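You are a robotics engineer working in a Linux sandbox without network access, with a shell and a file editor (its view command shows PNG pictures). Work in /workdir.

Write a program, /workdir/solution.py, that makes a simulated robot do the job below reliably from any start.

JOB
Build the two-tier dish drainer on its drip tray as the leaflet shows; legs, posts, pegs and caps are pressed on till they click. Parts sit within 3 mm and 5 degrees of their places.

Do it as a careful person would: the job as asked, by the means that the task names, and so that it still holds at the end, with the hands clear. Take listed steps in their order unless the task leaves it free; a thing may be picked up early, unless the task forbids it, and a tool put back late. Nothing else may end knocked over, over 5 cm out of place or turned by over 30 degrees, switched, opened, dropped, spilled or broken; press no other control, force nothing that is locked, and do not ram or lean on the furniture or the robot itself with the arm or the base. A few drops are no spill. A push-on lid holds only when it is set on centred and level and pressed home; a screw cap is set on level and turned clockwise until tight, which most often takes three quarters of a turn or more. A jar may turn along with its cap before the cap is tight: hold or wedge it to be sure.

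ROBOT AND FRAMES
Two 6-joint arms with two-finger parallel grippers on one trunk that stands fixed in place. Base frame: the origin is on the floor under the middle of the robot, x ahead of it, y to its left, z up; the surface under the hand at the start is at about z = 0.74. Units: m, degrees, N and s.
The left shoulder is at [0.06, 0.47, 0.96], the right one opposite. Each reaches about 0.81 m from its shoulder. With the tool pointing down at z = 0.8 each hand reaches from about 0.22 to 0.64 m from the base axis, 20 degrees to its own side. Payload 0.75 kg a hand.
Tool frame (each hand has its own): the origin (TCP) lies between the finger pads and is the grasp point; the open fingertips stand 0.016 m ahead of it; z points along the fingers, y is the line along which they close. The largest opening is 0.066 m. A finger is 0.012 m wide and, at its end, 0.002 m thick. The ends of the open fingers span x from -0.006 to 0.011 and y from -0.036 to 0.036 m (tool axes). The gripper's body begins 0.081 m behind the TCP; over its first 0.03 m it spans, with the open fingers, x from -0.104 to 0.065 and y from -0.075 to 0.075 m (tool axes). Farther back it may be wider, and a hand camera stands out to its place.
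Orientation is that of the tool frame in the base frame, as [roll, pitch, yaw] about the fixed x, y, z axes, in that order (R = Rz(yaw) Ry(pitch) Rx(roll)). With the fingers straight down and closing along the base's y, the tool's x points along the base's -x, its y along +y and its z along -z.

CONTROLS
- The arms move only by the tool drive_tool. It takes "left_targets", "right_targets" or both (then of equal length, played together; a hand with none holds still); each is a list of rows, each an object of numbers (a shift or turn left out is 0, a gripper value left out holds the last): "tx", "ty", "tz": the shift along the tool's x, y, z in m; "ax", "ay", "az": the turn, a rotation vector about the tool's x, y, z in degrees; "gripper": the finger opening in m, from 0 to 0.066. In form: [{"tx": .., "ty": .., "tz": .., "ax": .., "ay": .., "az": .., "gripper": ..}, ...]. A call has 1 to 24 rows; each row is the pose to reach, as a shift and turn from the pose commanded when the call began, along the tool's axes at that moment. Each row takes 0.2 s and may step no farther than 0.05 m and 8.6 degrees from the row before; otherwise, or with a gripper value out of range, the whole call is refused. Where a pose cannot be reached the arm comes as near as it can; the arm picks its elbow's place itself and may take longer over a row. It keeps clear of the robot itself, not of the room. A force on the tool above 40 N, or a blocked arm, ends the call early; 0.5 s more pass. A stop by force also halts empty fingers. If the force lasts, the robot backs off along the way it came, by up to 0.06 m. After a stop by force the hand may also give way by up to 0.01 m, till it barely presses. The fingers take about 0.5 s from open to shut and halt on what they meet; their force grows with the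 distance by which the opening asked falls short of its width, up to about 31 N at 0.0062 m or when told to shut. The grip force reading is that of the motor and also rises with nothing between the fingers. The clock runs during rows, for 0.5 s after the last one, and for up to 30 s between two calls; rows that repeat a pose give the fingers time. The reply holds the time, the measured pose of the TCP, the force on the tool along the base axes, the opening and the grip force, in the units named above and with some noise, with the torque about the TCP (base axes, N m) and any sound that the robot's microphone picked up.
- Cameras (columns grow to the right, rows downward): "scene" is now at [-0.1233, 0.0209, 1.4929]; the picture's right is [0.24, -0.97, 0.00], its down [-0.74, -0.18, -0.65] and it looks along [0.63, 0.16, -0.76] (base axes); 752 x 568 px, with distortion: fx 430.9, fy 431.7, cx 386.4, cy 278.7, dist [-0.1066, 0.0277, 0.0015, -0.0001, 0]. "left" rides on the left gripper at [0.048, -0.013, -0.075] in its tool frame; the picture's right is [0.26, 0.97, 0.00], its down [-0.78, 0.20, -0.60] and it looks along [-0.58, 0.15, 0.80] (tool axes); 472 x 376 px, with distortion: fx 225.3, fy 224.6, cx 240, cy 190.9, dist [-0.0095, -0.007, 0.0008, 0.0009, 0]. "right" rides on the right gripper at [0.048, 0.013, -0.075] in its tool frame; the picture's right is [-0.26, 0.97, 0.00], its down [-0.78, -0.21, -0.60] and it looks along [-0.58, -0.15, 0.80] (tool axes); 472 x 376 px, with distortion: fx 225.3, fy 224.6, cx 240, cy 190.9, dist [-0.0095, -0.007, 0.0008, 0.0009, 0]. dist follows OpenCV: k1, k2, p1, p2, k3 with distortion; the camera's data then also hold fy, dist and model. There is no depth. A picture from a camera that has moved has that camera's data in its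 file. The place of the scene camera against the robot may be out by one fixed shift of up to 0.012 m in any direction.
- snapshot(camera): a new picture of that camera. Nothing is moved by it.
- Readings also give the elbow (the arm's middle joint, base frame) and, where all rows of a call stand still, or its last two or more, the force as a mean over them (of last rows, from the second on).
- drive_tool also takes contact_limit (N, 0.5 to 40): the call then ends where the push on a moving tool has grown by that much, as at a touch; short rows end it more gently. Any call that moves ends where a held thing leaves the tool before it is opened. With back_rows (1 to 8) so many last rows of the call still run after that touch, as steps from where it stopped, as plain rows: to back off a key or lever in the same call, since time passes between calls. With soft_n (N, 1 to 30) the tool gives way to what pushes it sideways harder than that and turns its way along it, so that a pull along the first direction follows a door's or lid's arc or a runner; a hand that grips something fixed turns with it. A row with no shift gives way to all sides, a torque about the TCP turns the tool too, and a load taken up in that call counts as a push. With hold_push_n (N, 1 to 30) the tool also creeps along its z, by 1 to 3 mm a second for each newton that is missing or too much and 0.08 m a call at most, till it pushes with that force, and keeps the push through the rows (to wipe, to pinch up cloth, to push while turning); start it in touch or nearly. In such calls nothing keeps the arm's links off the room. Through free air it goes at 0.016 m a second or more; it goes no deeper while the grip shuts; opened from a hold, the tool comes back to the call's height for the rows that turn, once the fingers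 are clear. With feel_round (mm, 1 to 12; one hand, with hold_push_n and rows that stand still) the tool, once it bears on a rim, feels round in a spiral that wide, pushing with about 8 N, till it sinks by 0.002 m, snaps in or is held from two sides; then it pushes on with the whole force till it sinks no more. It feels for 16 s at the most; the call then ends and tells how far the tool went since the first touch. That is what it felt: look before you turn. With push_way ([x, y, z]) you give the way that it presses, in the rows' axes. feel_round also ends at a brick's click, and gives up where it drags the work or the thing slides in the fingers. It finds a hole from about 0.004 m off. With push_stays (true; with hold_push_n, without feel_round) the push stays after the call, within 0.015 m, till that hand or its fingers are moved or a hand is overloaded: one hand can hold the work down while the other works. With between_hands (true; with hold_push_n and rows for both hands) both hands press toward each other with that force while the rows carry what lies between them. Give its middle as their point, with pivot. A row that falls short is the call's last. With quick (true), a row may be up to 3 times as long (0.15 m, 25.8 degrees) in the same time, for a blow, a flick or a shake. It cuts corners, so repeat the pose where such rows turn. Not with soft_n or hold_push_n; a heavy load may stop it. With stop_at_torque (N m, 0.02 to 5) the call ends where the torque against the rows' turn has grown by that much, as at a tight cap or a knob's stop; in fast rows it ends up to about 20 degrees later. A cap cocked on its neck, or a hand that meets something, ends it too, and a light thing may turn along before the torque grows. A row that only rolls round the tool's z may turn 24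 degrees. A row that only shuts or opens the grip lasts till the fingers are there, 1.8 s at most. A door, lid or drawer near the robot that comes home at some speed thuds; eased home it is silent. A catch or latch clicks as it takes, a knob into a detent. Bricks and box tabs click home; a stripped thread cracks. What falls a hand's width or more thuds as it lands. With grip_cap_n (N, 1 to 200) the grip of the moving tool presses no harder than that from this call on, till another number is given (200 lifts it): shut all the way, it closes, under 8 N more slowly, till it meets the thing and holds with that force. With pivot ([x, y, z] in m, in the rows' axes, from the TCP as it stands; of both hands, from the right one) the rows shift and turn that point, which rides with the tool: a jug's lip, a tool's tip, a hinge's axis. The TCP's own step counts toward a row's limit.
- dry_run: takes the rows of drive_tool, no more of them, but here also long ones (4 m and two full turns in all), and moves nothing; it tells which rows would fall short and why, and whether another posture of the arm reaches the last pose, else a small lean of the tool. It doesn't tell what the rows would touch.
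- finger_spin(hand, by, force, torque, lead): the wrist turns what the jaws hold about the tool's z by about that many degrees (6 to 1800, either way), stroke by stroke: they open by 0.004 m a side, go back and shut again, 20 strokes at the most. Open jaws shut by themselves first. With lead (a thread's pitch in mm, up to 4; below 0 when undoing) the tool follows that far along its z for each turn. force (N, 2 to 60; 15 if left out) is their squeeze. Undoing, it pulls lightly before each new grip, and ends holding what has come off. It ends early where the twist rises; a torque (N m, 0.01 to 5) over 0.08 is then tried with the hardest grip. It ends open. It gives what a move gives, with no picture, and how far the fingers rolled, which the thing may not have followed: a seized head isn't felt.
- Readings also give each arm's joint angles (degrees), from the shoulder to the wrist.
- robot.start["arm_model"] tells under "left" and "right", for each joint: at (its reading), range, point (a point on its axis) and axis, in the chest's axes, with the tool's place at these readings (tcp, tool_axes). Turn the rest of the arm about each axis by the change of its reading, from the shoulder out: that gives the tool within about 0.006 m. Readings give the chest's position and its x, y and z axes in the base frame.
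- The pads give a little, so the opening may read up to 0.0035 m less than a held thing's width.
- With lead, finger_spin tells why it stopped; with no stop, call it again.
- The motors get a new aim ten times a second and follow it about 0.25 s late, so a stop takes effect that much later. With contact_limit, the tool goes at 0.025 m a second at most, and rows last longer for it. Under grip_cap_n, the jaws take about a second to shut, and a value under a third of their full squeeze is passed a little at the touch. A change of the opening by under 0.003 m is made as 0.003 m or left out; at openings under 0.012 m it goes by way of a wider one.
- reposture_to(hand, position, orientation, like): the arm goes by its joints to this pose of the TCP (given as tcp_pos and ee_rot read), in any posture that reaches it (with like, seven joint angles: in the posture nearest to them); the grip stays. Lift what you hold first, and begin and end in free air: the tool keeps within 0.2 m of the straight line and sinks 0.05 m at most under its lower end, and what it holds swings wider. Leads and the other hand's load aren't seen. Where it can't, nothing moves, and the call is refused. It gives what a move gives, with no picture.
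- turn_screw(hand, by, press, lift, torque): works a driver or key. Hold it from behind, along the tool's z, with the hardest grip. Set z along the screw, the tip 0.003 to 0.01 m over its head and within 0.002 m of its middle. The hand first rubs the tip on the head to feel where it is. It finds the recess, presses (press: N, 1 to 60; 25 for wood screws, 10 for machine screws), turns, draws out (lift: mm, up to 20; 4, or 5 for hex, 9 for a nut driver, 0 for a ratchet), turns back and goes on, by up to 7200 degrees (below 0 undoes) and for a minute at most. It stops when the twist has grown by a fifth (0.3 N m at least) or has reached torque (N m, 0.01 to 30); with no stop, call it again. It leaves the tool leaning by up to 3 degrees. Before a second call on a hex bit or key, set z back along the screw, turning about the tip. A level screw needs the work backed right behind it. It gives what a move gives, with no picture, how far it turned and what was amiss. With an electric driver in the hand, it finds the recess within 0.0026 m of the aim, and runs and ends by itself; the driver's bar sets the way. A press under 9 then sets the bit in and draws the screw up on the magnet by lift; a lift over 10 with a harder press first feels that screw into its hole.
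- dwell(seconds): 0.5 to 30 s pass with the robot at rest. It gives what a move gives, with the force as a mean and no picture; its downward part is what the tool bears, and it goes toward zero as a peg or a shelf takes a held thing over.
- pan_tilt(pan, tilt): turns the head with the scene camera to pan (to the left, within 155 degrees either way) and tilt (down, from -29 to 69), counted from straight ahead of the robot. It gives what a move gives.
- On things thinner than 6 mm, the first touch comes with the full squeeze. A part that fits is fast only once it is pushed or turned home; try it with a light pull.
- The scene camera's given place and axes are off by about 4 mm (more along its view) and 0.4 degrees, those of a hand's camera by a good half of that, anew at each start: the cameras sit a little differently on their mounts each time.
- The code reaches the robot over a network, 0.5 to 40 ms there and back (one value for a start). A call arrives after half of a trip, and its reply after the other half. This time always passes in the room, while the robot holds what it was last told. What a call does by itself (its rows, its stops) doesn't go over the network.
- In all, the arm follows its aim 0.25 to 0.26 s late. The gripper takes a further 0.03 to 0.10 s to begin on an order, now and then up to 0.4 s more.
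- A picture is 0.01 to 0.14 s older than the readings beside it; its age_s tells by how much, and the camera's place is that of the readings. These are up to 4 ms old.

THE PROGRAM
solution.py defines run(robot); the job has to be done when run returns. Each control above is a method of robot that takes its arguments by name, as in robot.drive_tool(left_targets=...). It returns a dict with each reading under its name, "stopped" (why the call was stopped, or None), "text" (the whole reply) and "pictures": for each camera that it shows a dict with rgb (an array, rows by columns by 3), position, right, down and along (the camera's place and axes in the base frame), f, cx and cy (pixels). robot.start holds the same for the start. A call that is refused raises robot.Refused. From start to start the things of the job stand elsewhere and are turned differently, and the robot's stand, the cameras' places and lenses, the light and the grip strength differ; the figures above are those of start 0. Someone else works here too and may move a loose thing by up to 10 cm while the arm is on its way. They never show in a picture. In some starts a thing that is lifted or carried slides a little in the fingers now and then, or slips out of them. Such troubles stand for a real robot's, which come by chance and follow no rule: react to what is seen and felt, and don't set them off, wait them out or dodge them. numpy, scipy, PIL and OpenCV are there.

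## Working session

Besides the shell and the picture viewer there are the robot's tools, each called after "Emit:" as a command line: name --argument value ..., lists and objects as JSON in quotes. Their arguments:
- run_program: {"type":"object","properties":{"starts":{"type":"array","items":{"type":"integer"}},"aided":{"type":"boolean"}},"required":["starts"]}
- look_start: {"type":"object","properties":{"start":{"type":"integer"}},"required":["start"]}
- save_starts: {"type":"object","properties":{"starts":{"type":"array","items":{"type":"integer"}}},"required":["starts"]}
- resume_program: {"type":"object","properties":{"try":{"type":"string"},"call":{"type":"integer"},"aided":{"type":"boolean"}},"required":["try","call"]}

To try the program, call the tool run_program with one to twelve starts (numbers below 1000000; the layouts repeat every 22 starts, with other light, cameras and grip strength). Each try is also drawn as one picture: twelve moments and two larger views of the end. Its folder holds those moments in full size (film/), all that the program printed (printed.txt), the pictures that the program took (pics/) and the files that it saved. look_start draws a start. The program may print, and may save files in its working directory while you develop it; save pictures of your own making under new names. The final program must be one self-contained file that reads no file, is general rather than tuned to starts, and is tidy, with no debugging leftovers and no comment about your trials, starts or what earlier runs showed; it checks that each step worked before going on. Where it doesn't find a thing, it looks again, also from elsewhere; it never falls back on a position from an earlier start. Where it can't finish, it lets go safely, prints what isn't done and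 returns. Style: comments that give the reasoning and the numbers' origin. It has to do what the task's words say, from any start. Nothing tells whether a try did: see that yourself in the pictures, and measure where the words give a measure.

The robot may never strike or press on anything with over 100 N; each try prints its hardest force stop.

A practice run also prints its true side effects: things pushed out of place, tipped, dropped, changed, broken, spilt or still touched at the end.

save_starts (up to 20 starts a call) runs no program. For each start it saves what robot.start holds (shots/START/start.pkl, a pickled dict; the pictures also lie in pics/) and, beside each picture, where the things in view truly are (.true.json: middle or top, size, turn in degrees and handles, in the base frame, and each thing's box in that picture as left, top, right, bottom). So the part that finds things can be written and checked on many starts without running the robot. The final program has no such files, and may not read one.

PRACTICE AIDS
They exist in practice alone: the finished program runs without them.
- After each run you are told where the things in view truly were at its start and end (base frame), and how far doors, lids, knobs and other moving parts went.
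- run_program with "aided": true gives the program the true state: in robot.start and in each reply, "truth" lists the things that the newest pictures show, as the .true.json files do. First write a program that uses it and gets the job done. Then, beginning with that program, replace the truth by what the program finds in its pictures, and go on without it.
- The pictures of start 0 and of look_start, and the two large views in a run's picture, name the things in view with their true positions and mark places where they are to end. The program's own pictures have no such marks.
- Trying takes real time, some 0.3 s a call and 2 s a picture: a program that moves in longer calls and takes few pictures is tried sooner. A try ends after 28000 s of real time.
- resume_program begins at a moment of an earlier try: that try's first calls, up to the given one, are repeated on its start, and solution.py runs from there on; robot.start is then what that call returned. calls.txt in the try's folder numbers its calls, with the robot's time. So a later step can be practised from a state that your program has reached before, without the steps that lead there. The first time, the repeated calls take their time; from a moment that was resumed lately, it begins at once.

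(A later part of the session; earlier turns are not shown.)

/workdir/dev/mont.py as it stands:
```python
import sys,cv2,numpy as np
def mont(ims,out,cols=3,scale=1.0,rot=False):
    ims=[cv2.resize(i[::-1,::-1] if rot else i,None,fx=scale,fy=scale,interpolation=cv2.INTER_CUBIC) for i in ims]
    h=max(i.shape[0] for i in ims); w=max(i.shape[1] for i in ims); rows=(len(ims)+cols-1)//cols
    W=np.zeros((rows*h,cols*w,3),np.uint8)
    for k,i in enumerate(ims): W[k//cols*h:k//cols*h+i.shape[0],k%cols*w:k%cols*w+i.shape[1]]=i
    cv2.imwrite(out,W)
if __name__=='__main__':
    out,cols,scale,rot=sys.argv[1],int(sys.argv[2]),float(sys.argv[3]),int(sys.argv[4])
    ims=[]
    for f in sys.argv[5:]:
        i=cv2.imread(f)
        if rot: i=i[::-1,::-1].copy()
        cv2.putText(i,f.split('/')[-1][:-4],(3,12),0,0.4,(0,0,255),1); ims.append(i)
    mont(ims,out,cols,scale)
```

Emit:
run_program --starts '[88,93,95,99,101]' --aided true

```text
start 88: the program ran to its end; ended at 1195 s after 702 calls; force stops 0; side effects: none; picture: runs/024_start88/film.png
truly, at the start (base frame, m): drip tray middle [0.491, 0.179, 0.751], turned -91.0 degrees; cutlery cup middle [0.644, 0.094, 0.783], turned 125.0 degrees; plate tier middle [0.403, 0.526, 0.761], turned 126.0 degrees; glass tier middle [0.441, -0.164, 0.761], turned -87.0 degrees; short leg middle [0.656, 0.199, 0.75], turned 177.0 degrees; long post middle [0.628, 0.491, 0.801], turned -92.0 degrees; corner cap middle [0.3, 0.1, 0.751], turned 44.0 degrees; short leg middle [0.335, 0.199, 0.75], turned 133.0 degrees; long post middle [0.626, 0.433, 0.801], turned -92.0 degrees; corner cap middle [0.372, 0.257, 0.751], turned -95.0 degrees; short leg middle [0.271, 0.313, 0.75], turned 4.0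 degrees; long post middle [0.623, 0.375, 0.801], turned -92.0 degrees; corner cap middle [0.314, -0.02, 0.751], turned -174.0 degrees; short leg middle [0.347, 0.308, 0.75], turned -21.0 degrees; long post middle [0.621, 0.317, 0.801], turned -92.0 degrees; corner cap middle [0.26, -0.027, 0.751], turned -169.0 degrees
truly, at the end (base frame, m): drip tray middle [0.487, 0.18, 0.751], turned -90.0 degrees; cutlery cup middle [0.488, 0.054, 0.789], turned 80.0 degrees; plate tier middle [0.488, 0.215, 0.801], turned 90.0 degrees; glass tier middle [0.488, 0.215, 0.926], turned -90.0 degrees; short leg middle [0.423, 0.105, 0.771], turned -171.0 degrees; long post middle [0.423, 0.325, 0.864], turned -151.0 degrees; corner cap middle [0.553, 0.325, 0.946], turned 126.0 degrees; short leg middle [0.552, 0.325, 0.771], turned 132.0 degrees; long post middle [0.423, 0.105, 0.864], turned -102.0 degrees; corner cap middle [0.554, 0.105, 0.946], turned -124.0 degrees; short leg middle [0.553, 0.105, 0.771], turned 173.0 degrees; long post middle [0.553, 0.325, 0.864], turned -93.0 degrees; corner cap middle [0.423, 0.324, 0.946], turned -119.0 degrees; short leg middle [0.422, 0.325, 0.771], turned -130.0 degrees; long post middle [0.553, 0.105, 0.864], turned -78.0 degrees; corner cap middle [0.424, 0.104, 0.946], turned -131.0 degrees
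1195 built 18 of 18, cpu 135

start 93: the program ran to its end; ended at 1082 s after 624 calls; force stops 0; side effects: none; picture: runs/024_start93/film.png
truly, at the start (base frame, m): drip tray middle [0.491, -0.032, 0.751], turned -94.0 degrees; cutlery cup middle [0.629, -0.325, 0.783], turned 170.0 degrees; plate tier middle [0.406, 0.298, 0.761], turned -85.0 degrees; glass tier middle [0.455, -0.367, 0.761], turned -77.0 degrees; short leg middle [0.585, 0.227, 0.75], turned -122.0 degrees; long post middle [0.651, 0.361, 0.801], turned -91.0 degrees; corner cap middle [0.324, 0.07, 0.751], turned -169.0 degrees; short leg middle [0.304, -0.204, 0.75], turned -62.0 degrees; long post middle [0.65, 0.303, 0.801], turned -91.0 degrees; corner cap middle [0.314, -0.395, 0.751], turned -145.0 degrees; short leg middle [0.283, -0.102, 0.75], turned -76.0 degrees; long post middle [0.649, 0.245, 0.801], turned -91.0 degrees; corner cap middle [0.296, 0.015, 0.751], turned 67.0 degrees; short leg middle [0.318, -0.038, 0.75], turned 138.0 degrees; long post middle [0.648, 0.187, 0.801], turned -91.0 degrees; corner cap middle [0.287, 0.163, 0.751], turned 36.0 degrees
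truly, at the end (base frame, m): drip tray middle [0.487, -0.034, 0.751], turned -93.0 degrees; cutlery cup middle [0.481, -0.158, 0.789], turned 179.0 degrees; plate tier middle [0.489, 0.002, 0.801], turned 87.0 degrees; glass tier middle [0.49, 0.001, 0.926], turned -93.0 degrees; short leg middle [0.56, 0.107, 0.771], turned -172.0 degrees; long post middle [0.548, -0.112, 0.864], turned -167.0 degrees; corner cap middle [0.56, 0.108, 0.946], turned 156.0 degrees; short leg middle [0.43, 0.115, 0.771], turned -143.0 degrees; long post middle [0.56, 0.108, 0.864], turned -125.0 degrees; corner cap middle [0.549, -0.112, 0.946], turned 167.0 degrees; short leg middle [0.418, -0.105, 0.771], turned -175.0 degrees; long post middle [0.418, -0.105, 0.864], turned -135.0 degrees; corner cap middle [0.419, -0.105, 0.946], turned 32.0 degrees; short leg middle [0.548, -0.112, 0.771], turned 178.0 degrees; long post middle [0.43, 0.115, 0.864], turned -83.0 degrees; corner cap middle [0.431, 0.115, 0.946], turned 0.0 degrees
1082 built 18 of 18, cpu 122

start 95: the program ran to its end; ended at 1216 s after 648 calls; force stops 0; side effects: dr post2 on the floor; picture: runs/024_start95/film.png
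truly, at the start (base frame, m): drip tray middle [0.49, -0.13, 0.751], turned -90.0 degrees; cutlery cup middle [0.62, -0.477, 0.783], turned 87.0 degrees; plate tier middle [0.344, 0.243, 0.761], turned 126.0 degrees; glass tier middle [0.391, -0.55, 0.761], turned -131.0 degrees; short leg middle [0.641, -0.136, 0.75], turned -171.0 degrees; long post middle [0.639, 0.194, 0.801], turned -89.0 degrees; corner cap middle [0.363, -0.287, 0.751], turned 13.0 degrees; short leg middle [0.368, 0.059, 0.75], turned 108.0 degrees; long post middle [0.64, 0.136, 0.801], turned -89.0 degrees; corner cap middle [0.319, -0.337, 0.751], turned -39.0 degrees; short leg middle [0.276, -0.105, 0.75], turned 84.0 degrees; long post middle [0.641, 0.078, 0.801], turned -89.0 degrees; corner cap middle [0.348, -0.117, 0.751], turned 91.0 degrees; short leg middle [0.344, -0.045, 0.75], turned 26.0 degrees; long post middle [0.641, 0.02, 0.801], turned -89.0 degrees; corner cap middle [0.315, -0.289, 0.751], turned -63.0 degrees
truly, at the end (base frame, m): drip tray middle [0.487, -0.132, 0.751], turned -90.0 degrees; cutlery cup middle [0.487, -0.258, 0.789], turned 126.0 degrees; plate tier middle [0.487, -0.097, 0.801], turned -90.0 degrees; glass tier middle [0.391, -0.55, 0.761], turned -131.0 degrees; short leg middle [0.422, -0.207, 0.771], turned -58.0 degrees; long post middle [0.423, 0.014, 0.864], turned -128.0 degrees; corner cap middle [0.363, -0.287, 0.751], turned 13.0 degrees; long post middle [0.421, -0.206, 0.864], turned -82.0 degrees; corner cap middle [0.319, -0.337, 0.751], turned -39.0 degrees; short leg middle [0.552, -0.207, 0.771], turned 159.0 degrees; corner cap middle [0.348, -0.117, 0.751], turned 91.0 degrees; short leg middle [0.423, 0.013, 0.771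], turned -89.0 degrees; long post middle [0.553, 0.013, 0.864], turned -80.0 degrees; corner cap middle [0.315, -0.289, 0.751], turned -63.0 degrees; drying peg middle [0.531, -0.4, 0.75], turned -62.0 degrees; drying peg middle [0.28, 0.051, 0.774], turned 100.0 degrees
215 Looking the work over: the peg slipped out of the right hand
680 Looking the work over: the post has slid too far in the fingers to be pressed
718 Looking the work over: the post is not where it was
753 Looking the work over: the post is not where it was
910 Looking the work over: no post can be brought to its seat
1052 Looking the work over: no post can be brought to its seat
1130 Looking the work over: the post is not where it was
1182 Looking the work over: no post can be brought to its seat
1216 built 9 of 18, cpu 197

start 99: the program ran to its end; ended at 527 s after 260 calls; force stops 0; side effects: none; picture: runs/024_start99/film.png
truly, at the start (base frame, m): drip tray middle [0.492, -0.12, 0.751], turned -89.0 degrees; cutlery cup middle [0.695, -0.474, 0.783], turned -45.0 degrees; plate tier middle [0.432, 0.188, 0.761], turned -90.0 degrees; glass tier middle [0.386, -0.527, 0.761], turned -103.0 degrees; short leg middle [0.634, -0.151, 0.75], turned 47.0 degrees; long post middle [0.58, 0.289, 0.801], turned -94.0 degrees; corner cap middle [0.359, -0.35, 0.751], turned -125.0 degrees; short leg middle [0.647, 0.059, 0.75], turned 38.0 degrees; long post middle [0.576, 0.231, 0.801], turned -94.0 degrees; corner cap middle [0.359, -0.143, 0.751], turned -93.0 degrees; short leg middle [0.315, 0.14, 0.75], turned 17.0 degrees; long post middle [0.572, 0.173, 0.801], turned -94.0 degrees; corner cap middle [0.357, -0.092, 0.751], turned 17.0 degrees; short leg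 middle [0.279, 0.031, 0.75], turned 6.0 degrees; long post middle [0.568, 0.115, 0.801], turned -94.0 degrees; corner cap middle [0.288, -0.318, 0.751], turned -30.0 degrees
truly, at the end (base frame, m): drip tray middle [0.491, -0.119, 0.751], turned -89.0 degrees; cutlery cup middle [0.695, -0.474, 0.783], turned -45.0 degrees; plate tier middle [0.403, 0.242, 0.761], turned 0.0 degrees; glass tier middle [0.386, -0.527, 0.761], turned -103.0 degrees; short leg middle [0.557, -0.193, 0.771], turned 163.0 degrees; long post middle [0.58, 0.289, 0.801], turned -94.0 degrees; corner cap middle [0.359, -0.35, 0.751], turned -125.0 degrees; short leg middle [0.722, 0.092, 0.751], turned 142.0 degrees; long post middle [0.576, 0.231, 0.801], turned -94.0 degrees; corner cap middle [0.359, -0.143, 0.751], turned -93.0 degrees; short leg middle [0.423, 0.025, 0.771], turned -171.0 degrees; long post middle [0.572, 0.173, 0.801], turned -94.0 degrees; corner cap middle [0.357, -0.092, 0.751], turned 17.0 degrees; short leg middle [0.427, -0.195, 0.771], turned 163.0 degrees; long post middle [0.28, 0.1, 0.751], turned -30.0 degrees; corner cap middle [0.288, -0.318, 0.751], turned -30.0 degrees
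420 Looking the work over: the left hand has no room
508 Looking the work over: the leg is not where it was
518 Looking the work over: no leg can be brought to its seat
518 Looking the work over: no leg can be brought to its seat
518 built 3 of 18, cpu 85

start 101: the program ran to its end; ended at 1136 s after 658 calls; force stops 0; side effects: none; picture: runs/024_start101/film.png
truly, at the start (base frame, m): drip tray middle [0.49, -0.08, 0.751], turned -90.0 degrees; cutlery cup middle [0.654, -0.413, 0.783], turned -113.0 degrees; plate tier middle [0.383, 0.241, 0.761], turned -104.0 degrees; glass tier middle [0.382, -0.394, 0.761], turned 177.0 degrees; short leg middle [0.336, -0.031, 0.75], turned -71.0 degrees; long post middle [0.579, 0.336, 0.801], turned -95.0 degrees; corner cap middle [0.638, -0.132, 0.751], turned -100.0 degrees; short leg middle [0.626, -0.033, 0.75], turned 68.0 degrees; long post middle [0.574, 0.278, 0.801], turned -95.0 degrees; corner cap middle [0.58, -0.348, 0.751], turned -22.0 degrees; short leg middle [0.308, -0.095, 0.75], turned 122.0 degrees; long post middle [0.569, 0.22, 0.801], turned -95.0 degrees; corner cap middle [0.285, 0.007, 0.751], turned 157.0 degrees; short leg middle [0.314, -0.175, 0.75], turned 13.0 degrees; long post middle [0.563, 0.162, 0.801], turned -95.0 degrees; corner cap middle [0.606, -0.181, 0.751], turned -52.0 degrees
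truly, at the end (base frame, m): drip tray middle [0.489, -0.081, 0.751], turned -91.0 degrees; cutlery cup middle [0.487, -0.205, 0.789], turned -64.0 degrees; plate tier middle [0.49, -0.046, 0.801], turned 89.0 degrees; glass tier middle [0.49, -0.045, 0.926], turned 89.0 degrees; short leg middle [0.555, 0.064, 0.771], turned 145.0 degrees; long post middle [0.556, 0.064, 0.864], turned -95.0 degrees; corner cap middle [0.424, -0.154, 0.946], turned 15.0 degrees; short leg middle [0.553, -0.156, 0.771], turned 161.0 degrees; long post middle [0.424, -0.155, 0.864], turned -93.0 degrees; corner cap middle [0.554, -0.156, 0.946], turned -32.0 degrees; short leg middle [0.425, 0.065, 0.771], turned -90.0 degrees; long post middle [0.554, -0.156, 0.864], turned -21.0 degrees; corner cap middle [0.556, 0.064, 0.946], turned -151.0 degrees; short leg middle [0.423, -0.155, 0.771], turned 169.0 degrees; long post middle [0.426, 0.065, 0.864], turned -116.0 degrees; corner cap middle [0.426, 0.066, 0.946], turned -73.0 degrees
1136 built 18 of 18, cpu 123
```

```bash
cd /workdir/runs/024_start95; grep -n "=====\|PRINT\|heard\|stock" log.txt | cut -c1-220 | head -70
```

```text
21: 50  127.3 ===== TWIST right peg [627.7 -72.  749.4] heading 148 radial 35 skew -40
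29: 66  168.9 ===== MOVE peg [ 615.8 -259.3  749.5] axis [ 0.7 -0.7 -0.1] right lean 114 at [0, 0, 30] to [547, -370, 752][-0.5, -0.9, -0.1] 
43: 83  198.0 ===== MOVE peg [636.4 -65.1 749.4] axis [-1.  -0.3 -0.1] right lean -45 at [0, 0, 30] to [280, -200, 740][0.0, 0.0, 1.0] 
49: 90  214.7 PRINT Looking the work over: the peg slipped out of the right hand
53: 97  225.8 ===== MOVE peg [642.1 -30.6 749.6] axis [-0.9 -0.4 -0.1] right lean 52 at [0, 0, 30] tip to [280, 50, 740][0.0, 0.0, 1.0] 
64:114  268.8 ===== MOVE leg [369.8  58.1 750.3] axis [ 0.3 -1.   0. ] right lean -48 at [0, 0, 19] to seat [-145.   65.   10.]
82:136  308.4    [drive_tool] None | heard: snap
89:141  312.8 ===== MOVE leg [ 276.7 -107.1  750.4] axis [-0.1 -1.   0. ] right lean 45 at [0, 0, 19] to seat [75. 65. 10.]
107:161  345.3    [drive_tool] None | heard: snap
114:166  349.5 ===== MOVE leg [ 643.1 -138.1  750.4] axis [1.  0.1 0. ] right lean 128 at [0, 0, 19] to [280, -221, 750][0.0, 1.0, 0.0] > right lean -38 at [0, 0, 19] to seat [-145.  -65.   10.]
125:181  375.3 ===== MOVE leg [345.2 -46.7 750.3] axis [-0.9 -0.4  0. ] right lean -42 at [0, 0, 19] to seat [-145.  -65.   10.]
145:203  411.0    [drive_tool] None | heard: snap
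152:208  415.1 ===== MOVE leg [ 277.6 -200.9  750.3] axis [0. 1. 0.] right lean -38 at [0, 0, 19] to seat [ 75. -65.  10.]
174:232  448.7    [drive_tool] None | heard: snap
181:237  453.1 ===== MOVE plate tier [345.3 241.8 760.8] axis [ 0. -0.  1.] left lean -36 at [0, 67, 18] to seat [-35.   0.  40.]
207:266  502.2 ===== MOVE cup [ 621.6 -479.4  782.2] axis [ 0. -0.  1.] right lean -12 at [0, 0, 72] to seat [124.8   0.    5.9]
239:300  549.8 ===== MOVE post [643.5  18.1 801.3] axis [-0.  0.  1.] left lean -52 at [0, 0, 75] to seat [-145.    65.    69.9]
258:324  592.8    [drive_tool] None | heard: snap
265:329  597.8 ===== MOVE post [643.   76.3 801.3] axis [-0.  0.  1.] left lean -38 at [0, 0, 75] to [476, 177, 750][-0.9, -0.5, 0.0] > right lean -38 at [0, 0, 75] to seat [75.  65.  69.9]
275:346  637.6 ===== MOVE post [428.8 148.4 750.3] axis [-0.9 -0.5  0. ] right lean -38 at [0, 0, 75] to seat [75.  65.  69.9]
285:362  680.2 PRINT Looking the work over: the post has slid too far in the fingers to be pressed
287:366  691.0 ===== PUT AWAY post
294:373  709.8    [drive_tool] None | heard: thud
295:374  712.1    [drive_tool] None | heard: thud, thud
298:375  712.1 ===== MOVE post [ 281.6 -149.8  793.6] axis [0. 0. 1.] right lean -12 at [0, 0, 75] to seat [75.  65.  69.9]
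300:377  718.1 PRINT Looking the work over: the post is not where it was
302:380  724.5 stock 1s {} {'post': 1}
304:382  727.3 stock 1s {} {'post': 1}
306:384  730.5 stock 1s {} {'post': 1}
307:384  730.5 ===== SEARCH 4
311:393  740.8 ===== MOVE post [512.2  -9.6 810.2] axis [-1.   0.1  0. ] right lean -45 at [0, 0, 50] to seat [75.  65.  69.9]
314:396  753.4 PRINT Looking the work over: the post is not where it was
316:400  763.0 stock 1s {} {'post': 1}
318:402  765.7 stock 1s {} {'post': 1}
320:404  768.7 stock 1s {} {'post': 1}
321:404  768.7 ===== SEARCH 4
323:412  779.0 stock 2s {} {'post': 1}
324:415  788.5 stock 0s {} {'post': 1}
325:418  796.5 stock 0s {} {'post': 1}
328:422  803.5 ===== MOVE post [642.2 192.9 801.5] axis [-0.  0.  1.] left lean 24 at [0, 0, 75] to seat [-145.   -65.    69.9]
347:443  835.5    [drive_tool] None | heard: snap
354:448  839.9 ===== MOVE post [642.  134.4 801.5] axis [-0. -0.  1.] left lean 66 at [0, 0, 75] to seat [ 75.  -65.   69.9]
383:492  905.8    [drive_tool] None | heard: snap
390:497  910.3 PRINT Looking the work over: no post can be brought to its seat
392:501  922.5 stock 1s {} {'post': 1}
394:503  925.1 stock 1s {} {'post': 1}
396:505  928.2 stock 1s {} {'post': 1}
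397:505  928.2 ===== SEARCH 4
399:514  940.1 stock 0s {} {'post': 1}
400:516  944.4 stock 0s {} {'post': 1}
401:519  954.9 stock 0s {} {'post': 1}
402:523  965.7 stock 1s {} {'post': 1}
405:524  965.7 stock 1s {} {'post': 1}
407:527  975.2 stock 1s {} {'post': 1}
409:529  977.9 stock 1s {} {'post': 1}
411:531  980.9 stock 1s {} {'post': 1}
412:531  980.9 ===== SEARCH 8
414:539  991.7 stock 2s {} {'post': 1}
415:542 1001.4 stock 0s {} {'post': 1}
416:545 1009.1 stock 0s {} {'post': 1}
417:547 1013.7 stock 1s {} {'post': 1}
418:550 1023.6 stock 0s {} {'post': 1}
419:552 1027.2 stock 2s {} {'post': 1}
420:556 1042.6 stock 0s {} {'post': 1}
421:559 1052.4 stock 0s {} {'post': 1}
422:559 1052.4 PRINT Looking the work over: no post can be brought to its seat
424:562 1059.9 stock 1s {} {'post': 1}
426:564 1062.6 stock 1s {} {'post': 1}
428:566 1065.7 stock 1s {} {'post': 1}
429:566 1065.7 ===== SEARCH 4
```

```bash
cd /workdir/runs/024_start99; awk '$2>290' log.txt | cut -c1-220 | head -80
```

```text
139  290.2  closed 19.9 off [ 0.4  0.   0.2 -0.   0.  -0.1] q [  52.3   51.9   83.5   72.4   50.  -121.5]
141  292.2   fit 49 leg share 0.68 n 97 off [-0.7  0.3 -1.6  0.5  2.6 -0. ] 0.1s
141  292.2  load open 19.9 F 31 truth- [ 3.7 -0.3 -0.1] tilt 90
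144  300.8   fit 50 leg share 0.74 n 97 off [ 0.3 -0.1  0.3 -0.7 -0.6  0. ] 0.1s
144  300.8  load open 19.9 F 31 truth- [3.  1.9 2. ] tilt 2
144  300.8   fit 51 leg share 0.68 n 619 off [-0.8 -1.   0.1 -0.1  0.3  0.1] 0.1s
146  302.5   fit 52 leg share 0.74 n 97 off [-0.1  0.   0.3  0.1  0.  -0. ] 0.1s
146  302.5  load open 19.9 F 31 truth- [2.9 1.6 2.2] tilt 1
146  302.5   fit 53 leg share 0.67 n 479 off [-0.5 -1.   0.4 -0.1  0.3  0.1] 0.1s
147  304.3    start q [ 54.4  38.   98.2 -48.8  58.1 -54.4] at [-0.6  0.7 15.3] axis [-0.1 -0. ] F [-1.9 -1.6  0.2] open 19.9
150  306.8   fit 54 leg share 0.67 n 93 off [-1.9 -1.   0.3 -1.6  3.2 -0. ] 0.1s
150  306.8    push 2 at [-0.2 -2.   7.5] axis [0.5 3.4] F [-0.9 -0.6  4.7] open 19.9
152  308.0   fit 55 leg share 0.70 n 92 off [ 0.2  0.1  0.4  0.1 -0.6 -0. ] 0.1s
152  308.0    push 3 at [-0.6 -2.2  3.1] axis [0.5 2.9] F [0.6 0.8 0.3] open 19.9
154  309.3   fit 56 leg share 0.71 n 95 off [ 0.8 -0.5 -0.6 -0.7 -1.  -0. ] 0.1s
154  309.3    push 3 at [ 0.2 -1.5 -0.5] axis [-0.7  2.6] F [-0.3  0.4  2.5] open 19.9
156  310.6   fit 57 leg share 0.69 n 97 off [ 0.1  0.2  0.2  0.4 -0.2 -0. ] 0.1s
156  310.6    push 6 at [ 0.2 -1.5 -0.6] axis [-0.5  2.2] F [0.5 0.1 6.5] open 19.9
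158  311.9   fit 58 leg share 0.69 n 94 off [-0.1 -0.1 -0.  -0.2  0.1  0. ] 0.1s
158  311.9    push 9 at [ 0.4 -1.5 -0.8] axis [-0.7  2.4] F [ 1.4  1.8 10.7] open 19.9
160  313.1   fit 59 leg share 0.70 n 93 off [-0.2  0.1  0.   0.3  0.3  0. ] 0.1s
160  313.1    push 12 at [ 0.1 -1.7 -1.3] axis [-0.5  2.3] F [ 2.1  2.2 15.2] open 19.9
161  314.4    [drive_tool] None | heard: snap
161  314.4    push 16 at [-0.  -1.5 -2.1] axis [-0.5  2.3] F [ 3.2  2.5 16.6] open 19.9
162  315.5  pressed True
165  318.9   fit 60 leg share 0.59 n 82 off [ 1.2  0.5 -2.5  1.  -2.6 -0. ] 0.1s
165  318.9  SEAT leg [ 1.2  0.5 -2.5  1.  -2.6 -0. ] truth- [ 2.8  1.9 -0. ] tilt 0
165  318.9 STATE 165
166  318.9   fit 61 leg share 0.66 n 202 off [-0.2 -0.3 -0.3 -0.  -0.  -0.1] 0.2s
166  318.9 ===== MOVE leg [313.2 139.1 750.3] axis [-1.  -0.3  0. ] left lean -48 at [0, 0, 19] to seat [-145.  -65.   10.]
170  331.6   fit 62 leg share 0.74 n 140 off [ 0.4 -0.1  0.4 -0.   0.3 -0. ] 0.1s
170  331.6   fit 63 leg share 0.71 n 146 off [ 0.9  0.2 12.1 -0.  -0.6  0. ] 0.1s
170  331.6  loose [312.7 139.1 749.8] hd -163 lead 0.25 truth- [2.3 0.9 0.2] tilt 90
173  336.3  closed 19.7 off [ 0.5  0.7 -0.4 -0.   0.2 -0.1] q [ -70.8   37.   111.    61.1   49.9 -136.3]
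175  338.1   fit 64 leg share 0.68 n 86 off [-0.5 -0.3 -1.6 -0.8  1.8  0. ] 0.1s
175  338.1  load open 19.7 F 31 truth- [1.  0.6 1.6] tilt 90
180  357.9   fit 65 leg share 0.81 n 89 off [-0.1  0.4  1.8  0.7 -1.2 -0. ] 0.1s
180  357.9  load open 19.7 F 31 truth- [2.2 1.4 0.4] tilt 2
180  357.9   fit 66 leg share 0.66 n 376 off [-0.4 -0.1  0.9  0.2 -0.3 -0. ] 0.1s
183  361.6   fit 67 leg share 0.83 n 90 off [-0.3 -0.2  0.4 -0.1 -0.   0. ] 0.1s
183  361.6  load open 19.7 F 31 truth- [2.7 1.4 0.7] tilt 1
183  361.6   fit 68 leg share 0.64 n 328 off [ 0.  -0.1  0.8  0.1 -0.3 -0. ] 0.1s
184  363.6    start q [-66.1  52.4  73.3  59.   58.4  68.1] at [ 0.1  0.3 15.8] axis [-0.1  0. ] F [-0.6  2.   0.1] open 19.7
187  366.3   fit 69 leg share 0.89 n 90 off [-0.2 -0.1  0.2 -0.   0.1  0. ] 0.1s
187  366.3    push 2 at [-0.1 -0.8  6.5] axis [-0.3  0.4] F [ 0.7 -0.1  0.4] open 19.7
189  368.0   fit 70 leg share 0.86 n 90 off [ 0.  -0.2  0.  -0.3 -0.   0. ] 0.1s
189  368.0    push 6 at [-0.9 -1.1  0.9] axis [ 0.3 -0. ] F [-0.5  1.2  9.9] open 19.7
190  369.5    [drive_tool] None | heard: snap
190  369.5    push 9 at [-0.9 -0.9 -0.2] axis [ 0.3 -0.2] F [-0.8  0.6 14.3] open 19.7
191  370.6  pressed True
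194  373.7   fit 71 leg share 0.74 n 90 off [-0.4 -1.7 -0.4 -1.5 -0.9 -0. ] 0.1s
194  373.7  SEAT leg [-0.4 -1.7 -0.4 -1.5 -0.9 -0. ] truth- [ 1.4  2.6 -0. ] tilt 0
194  373.7 STATE 194
195  373.7   fit 72 leg share 0.69 n 377 off [-0.6 -0.5 -0.5  0.1  0.   0.1] 0.2s
195  373.7 ===== MOVE post [565.9 112.8 801.4] axis [-0.  0.  1.] left lean -58 at [0, 0, 75] to [253, 54, 750][0.5, 0.9, 0.0] 
197  385.5   fit 73 post share 0.80 n 112 off [-0.9  0.7  0.5 -0.   0.2 -0.3] 0.1s
197  385.5  loose [565.2 113.5 801.8] hd 98 lead 0.00 truth- [ 2.8  1.5 -0.8] tilt 0
202  394.4  closed 19.5 off [ 1.   1.3  0.2 -0.2  0.2 -0.3] q [-46.9  45.5  85.5  88.9  37.9  61.8]
204  396.3   fit 74 post share 0.83 n 134 off [ 0.2  1.7  1.3  1.1 -0.2 -0. ] 0.1s
204  396.3  load open 19.5 F 31 truth- [ 3.7  0.5 -1.1] tilt 0
207  405.3   fit 75 post share 0.81 n 135 off [ 0.2 -1.  -0.2 -0.6 -0.1  0. ] 0.1s
207  405.3  load open 19.5 F 32 truth- [ 1.4  0.9 -0.6] tilt 89
211  411.2 STATE 211
212  411.2   fit 76 leg share 0.67 n 642 off [-0.5 -0.4 -0.4  0.1 -0.1  0. ] 0.2s
212  411.2 ===== TWIST left leg [644.   55.7 750.3] heading -144 radial -35 skew -50
214  419.5   fit 77 leg share 0.74 n 148 off [ 1.4 -1.  -1.8 -3.   0.5  0. ] 0.1s
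214  419.5   fit 78 leg share 0.62 n 158 off [ 1.8 -0.7 14.1 -3.1 -0.3  0. ] 0.1s
214  419.5  loose [645.5  56.7 748.8] hd -141 lead 0.40 truth- [1.5 2.3 1.2] tilt 90
214  419.5 PRINT Looking the work over: the left hand has no room
218  429.1   fit 79 leg share 0.68 n 642 off [-0.4 -0.3 -0.4  0.1 -0.  -0. ] 0.2s
218  429.1 STATE 218
219  429.1   fit 80 leg share 0.68 n 642 off [-0.3 -0.1 -0.3  0.1 -0.   0. ] 0.2s
219  429.1 ===== MOVE plate tier [429.5 185.5 760.4] axis [0. 0. 1.] left lean 0 at [0, 0, 15] to [400, 240, 740][0.0, 0.0, 1.0] 
221  442.0   fit 81 plate tier share 0.78 n 1520 off [ 1.1  0.6  0.9 -0.3 -0.4  0.1] 0.3s
221  442.0  loose [428.7 186.5 761.3] hd 96 lead 0.00 truth- [ 3.3  1.5 -0.3] tilt 0
225  448.8  closed 2.5 off [1.1 0.  1.7 0.1 0.  0. ] q [-36.5  39.4  89.9  -0.2  50.6 -36.7]
227  450.8   fit 82 plate tier share 0.65 n 1302 off [-0.  -0.   0.1 -0.4  0.2 -0.1] 0.2s
227  450.8  load open 2.5 F 31 truth- [ 3.   1.4 -0.2] tilt 0
230  458.4   fit 83 plate tier share 0.64 n 1297 off [ 0.1  0.  -0.1  0.1 -0.2 -0. ] 0.3s
230  458.4  load open 2.5 F 31 truth- [ 2.6  2.3 -0.3] tilt 0
```

```bash
cd /workdir/runs/024_start99; awk '$2>458' log.txt | cut -c1-200 | head -40; cd ../024_start95; sed -n '43,63p;265,300p' log.txt | cut -c1-200
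```

```text
230  458.4   fit 83 plate tier share 0.64 n 1297 off [ 0.1  0.  -0.1  0.1 -0.2 -0. ] 0.3s
230  458.4  load open 2.5 F 31 truth- [ 2.6  2.3 -0.3] tilt 0
234  464.8 STATE 234
235  464.8   fit 84 leg share 0.68 n 641 off [-0.2 -0.2 -0.3  0.1 -0.   0. ] 0.2s
235  464.8 ===== TWIST left leg [645.5  56.7 748.8] heading -141 radial -35 skew 50
238  477.4   fit 85 leg share 0.73 n 148 off [ 0.2 -0.6  0.5  0.7 -0.2  0. ] 0.1s
238  477.4   fit 86 leg share 0.64 n 145 off [ 0.7  0.7 11.8  0.3 -0.1  0. ] 0.1s
238  477.4  loose [644.6  57.1 748.6] hd -142 lead 0.90 truth- [2.4 1.9 1.4] tilt 90
242  484.2  closed 19.9 off [ 0.7  0.2  2.   0.   0.2 -0.2] q [-40.5  70.   42.   39.2  32.3 124.4]
248  498.3   fit 87 leg share 0.68 n 641 off [-0.1 -0.  -0.3  0.1 -0.   0. ] 0.2s
248  498.3 STATE 248
249  498.3   fit 88 leg share 0.68 n 641 off [-0.2 -0.1 -0.2  0.1 -0.   0. ] 0.2s
249  498.3 ===== MOVE leg [640.6  59.3 749.9] axis [-0.9  0.3  0. ] left lean -48 at [0, 0, 19] to seat [-145.   65.   10.]
252  508.1   fit 89 leg share 0.21 n 137 off [-1.3 -1.7 -0.5 -2.8  0.3  0. ] 0.1s
252  508.1   fit 90 leg share 0.15 n 146 off [ -0.5  -2.5   8.3 -14.3   0.3   0. ] 0.1s
252  508.1 PRINT Looking the work over: the leg is not where it was
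256  517.5   fit 91 leg share 0.68 n 641 off [-0.1  0.  -0.2  0.1 -0.   0. ] 0.2s
256  517.5 STATE 256
257  517.5   fit 92 leg share 0.68 n 641 off [-0.1 -0.1 -0.1  0.1 -0.  -0. ] 0.2s
257  517.5 PRINT Looking the work over: no leg can be brought to its seat
258  517.5   fit 93 leg share 0.68 n 641 off [-0.1 -0.  -0.2  0.1 -0.   0. ] 0.2s
258  517.5 STATE 258
259  517.5   fit 94 leg share 0.68 n 641 off [-0.1 -0.1 -0.1  0.1 -0.  -0. ] 0.2s
259  517.5 PRINT Looking the work over: no leg can be brought to its seat
260  517.5   fit 95 leg share 0.68 n 641 off [-0.1 -0.1 -0.1  0.1 -0.   0. ] 0.2s
260  517.5 PRINT built 3 of 18, cpu 85
 83  198.0 ===== MOVE peg [636.4 -65.1 749.4] axis [-1.  -0.3 -0.1] right lean -45 at [0, 0, 30] to [280, -200, 740][0.0, 0.0, 1.0] 
 85  205.8   fit 28 peg share 0.88 n 103 off [ 0.2 -0.1 -0.2  1.3 -0.2  0.1] 0.1s
 85  205.8   fit 29 peg share 0.28 n 168 off [-0.4  3.3  4.5  2.1  0.2  0.2] 0.1s
 85  205.8  loose [636.3 -64.2 749.4] hd -165 lead 1.35 truth- None
 89  212.2  closed 20.0 off [-0.8 -0.5 -0.1 -0.1 -0.  -0.3] q [ 40.3  65.1  53.  -51.8  24.2  66. ]
 90  214.7    [drive_tool] stopped in row 7 (right hand): the held thing left the tool; the commanded pose is now the measured one | stopped in row 7 (right hand): the held thing left the tool; the co
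 90  214.7 PRINT Looking the work over: the peg slipped out of the right hand
 96  225.8   fit 30 tray share 0.71 n 475 off [-0.1  0.2 -0.2  0.1  0.   0. ] 0.2s
 96  225.8 STATE 96
 97  225.8   fit 31 tray share 0.71 n 475 off [-0.   0.1 -0.1  0.1  0.   0. ] 0.2s
 97  225.8 ===== MOVE peg [642.1 -30.6 749.6] axis [-0.9 -0.4 -0.1] right lean 52 at [0, 0, 30] tip to [280, 50, 740][0.0, 0.0, 1.0] 
100  240.3   fit 32 peg share 0.92 n 75 off [ 0.5  0.8 -1.6 -1.7  0.  -0.1] 0.1s
100  240.3   fit 33 peg share 0.63 n 72 off [ -0.3 -16.1   4.1  -8.   -0.2  -0.6] 0.1s
100  240.3  loose [644.3 -31.5 749.2] hd -154 lead 1.32 truth- None
103  244.9  closed 19.4 off [ 0.6  0.  -0.1  0.   0.1  0.1] q [  36.7   69.4   41.8    1.7   25.1 -167.7]
105  246.8   fit 34 peg share 0.92 n 105 off [ 1.1  0.  -0.5  0.9  1.6 -0. ] 0.1s
105  246.8  load open 18.8 F 21 truth- None
109  262.6   fit 35 peg share 0.90 n 104 off [ 0.9 -0.1 -0.1 -0.5 -1.6  0.1] 0.1s
109  262.6  load open 18.8 F 21 truth- None
113  268.8 STATE 113
114  268.8   fit 36 tray share 0.00 n 8 off [0. 0. 0. 0. 0. 0.] 0.1s
329  597.8 ===== MOVE post [643.   76.3 801.3] axis [-0.  0.  1.] left lean -38 at [0, 0, 75] to [476, 177, 750][-0.9, -0.5, 0.0] > right lean -38 at [0, 0, 75] to seat [75.  65.  69.9]
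331  606.0   fit 127 post share 0.79 n 97 off [-3.2  1.7 -1.  -0.1  0.4 -0.1] 0.1s
331  606.0  loose [640.2  78.1 800.3] hd 38 lead 0.00 truth- [-1.2  1.9  0.7] tilt 0
334  610.9  closed 19.7 off [ 0.9 -0.7 -0.1  0.2  0.1  0.2] q [-36.9  58.9  46.5  16.5  39.  153.7]
336  613.0   fit 128 post share 0.71 n 110 off [-0.6 -0.5 -1.4 -0.5  0.7 -0. ] 0.1s
336  613.0  load open 19.7 F 20 truth- [-1.6  1.8  3.4] tilt 0
341  631.3   fit 129 post share 0.74 n 109 off [-0.1  0.2  1.9  0.1 -0.3  0. ] 0.1s
341  631.3  load open 19.7 F 21 truth- [-0.8  1.5 -0.1] tilt 90
345  637.6 STATE 345
346  637.6   fit 130 post share 0.63 n 908 off [ 0.5 -0.2 -0.   0.1 -0.1  0.1] 0.2s
346  637.6 ===== MOVE post [428.8 148.4 750.3] axis [-0.9 -0.5  0. ] right lean -38 at [0, 0, 75] to seat [75.  65.  69.9]
350  653.7   fit 131 post share 0.75 n 163 off [-0.6  2.2 -1.9  0.6  0.3  0. ] 0.2s
350  653.7   fit 132 post share 0.71 n 162 off [ 0.1 -1.4 14.1  0.5 -0.4  0. ] 0.1s
350  653.7  loose [431.3 147.9 750.7] hd -151 lead 0.44 truth- [-1.3  1.1 -0.7] tilt 90
356  664.2  closed 19.7 off [-0.4  0.5  0.5  0.2 -0.1 -0.1] q [ 68.4  67.5  49.8 -62.5  34.4  84. ]
358  666.1   fit 133 post share 0.76 n 104 off [-1.1 -0.1 -1.3  0.   0.3 -0. ] 0.1s
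358  666.1  load open 19.7 F 21 truth- [-2.7  0.6  0.1] tilt 90
362  680.2   fit 134 post share 0.17 n 89 off [-8.6  1.2 -0.2  0.9  1.5 -0. ] 0.1s
362  680.2   fit 135 post share 0.46 n 87 off [-16.5  -1.2 -11.1  -0.3   2.7   0.1] 0.1s
362  680.2  load open 19.7 F 21 truth- [ 4.9 40.7 20.9] tilt 54
362  680.2 PRINT Looking the work over: the post has slid too far in the fingers to be pressed
366  691.0   fit 136 post share 0.61 n 1052 off [ 0.4 -0.1  0.   0.  -0.1 -0. ] 0.3s
366  691.0 ===== PUT AWAY post
367  691.0   fit 137 post share 0.45 n 87 off [ 1.6  2.1 -0.4  0.9 -0.9 -0.4] 0.1s
367  691.0   fit 138 post share 0.49 n 84 off [ 1.2  4.  -0.2  2.1 -0.6 -1.2] 0.1s
367  691.0  load open 19.7 F 21 truth- [-41.3   5.6  -6.3] tilt 16
370  705.9   fit 139 post share 0.51 n 82 off [ 1.7  2.   0.1  1.  -1.  -0.2] 0.1s
370  705.9   fit 140 post share 0.62 n 89 off [ 2.5  6.4  0.6  3.7 -1.4 -1.2] 0.1s
370  705.9  load open 19.7 F 21 truth- [-26.9  25.6  20.8] tilt 55
373  709.8    [drive_tool] None | heard: thud
374  712.1    [drive_tool] None | heard: thud, thud
374  712.1 STATE 374
375  712.1   fit 141 post share 0.63 n 572 off [ 0.3 -0.6  0.1 -0.   0.  -0.1] 0.2s
375  712.1 ===== MOVE post [ 281.6 -149.8  793.6] axis [0. 0. 1.] right lean -12 at [0, 0, 75] to seat [75.  65.  69.9]
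377  718.1   fit 142 post share 0.18 n 98 off [ 1.5  5.8  2.1  0.2 -0.2  0. ] 0.1s
377  718.1 PRINT Looking the work over: the post is not where it was
```

```bash
cd /workdir/dev; R=../runs/024_start95; python mont.py /tmp/a.png 3 0.6 0 $R/fit133.jpg $R/fit134.jpg $R/fit135.jpg $R/fit138.jpg $R/fit140.jpg $R/fit028.jpg; R=../runs/024_start99; ls $R/pics | tail -12;  python mont.py /tmp/b.png 3 0.6 0 $R/fit085.jpg $R/fit087.jpg $R/fit089.jpg $R/fit091.jpg
```

```text
288_left.json
288_left.png
292_scene.json
292_scene.png
293_scene.json
293_scene.png
294_scene.json
294_scene.png
295_scene.json
295_scene.png
296_scene.json
296_scene.png
```

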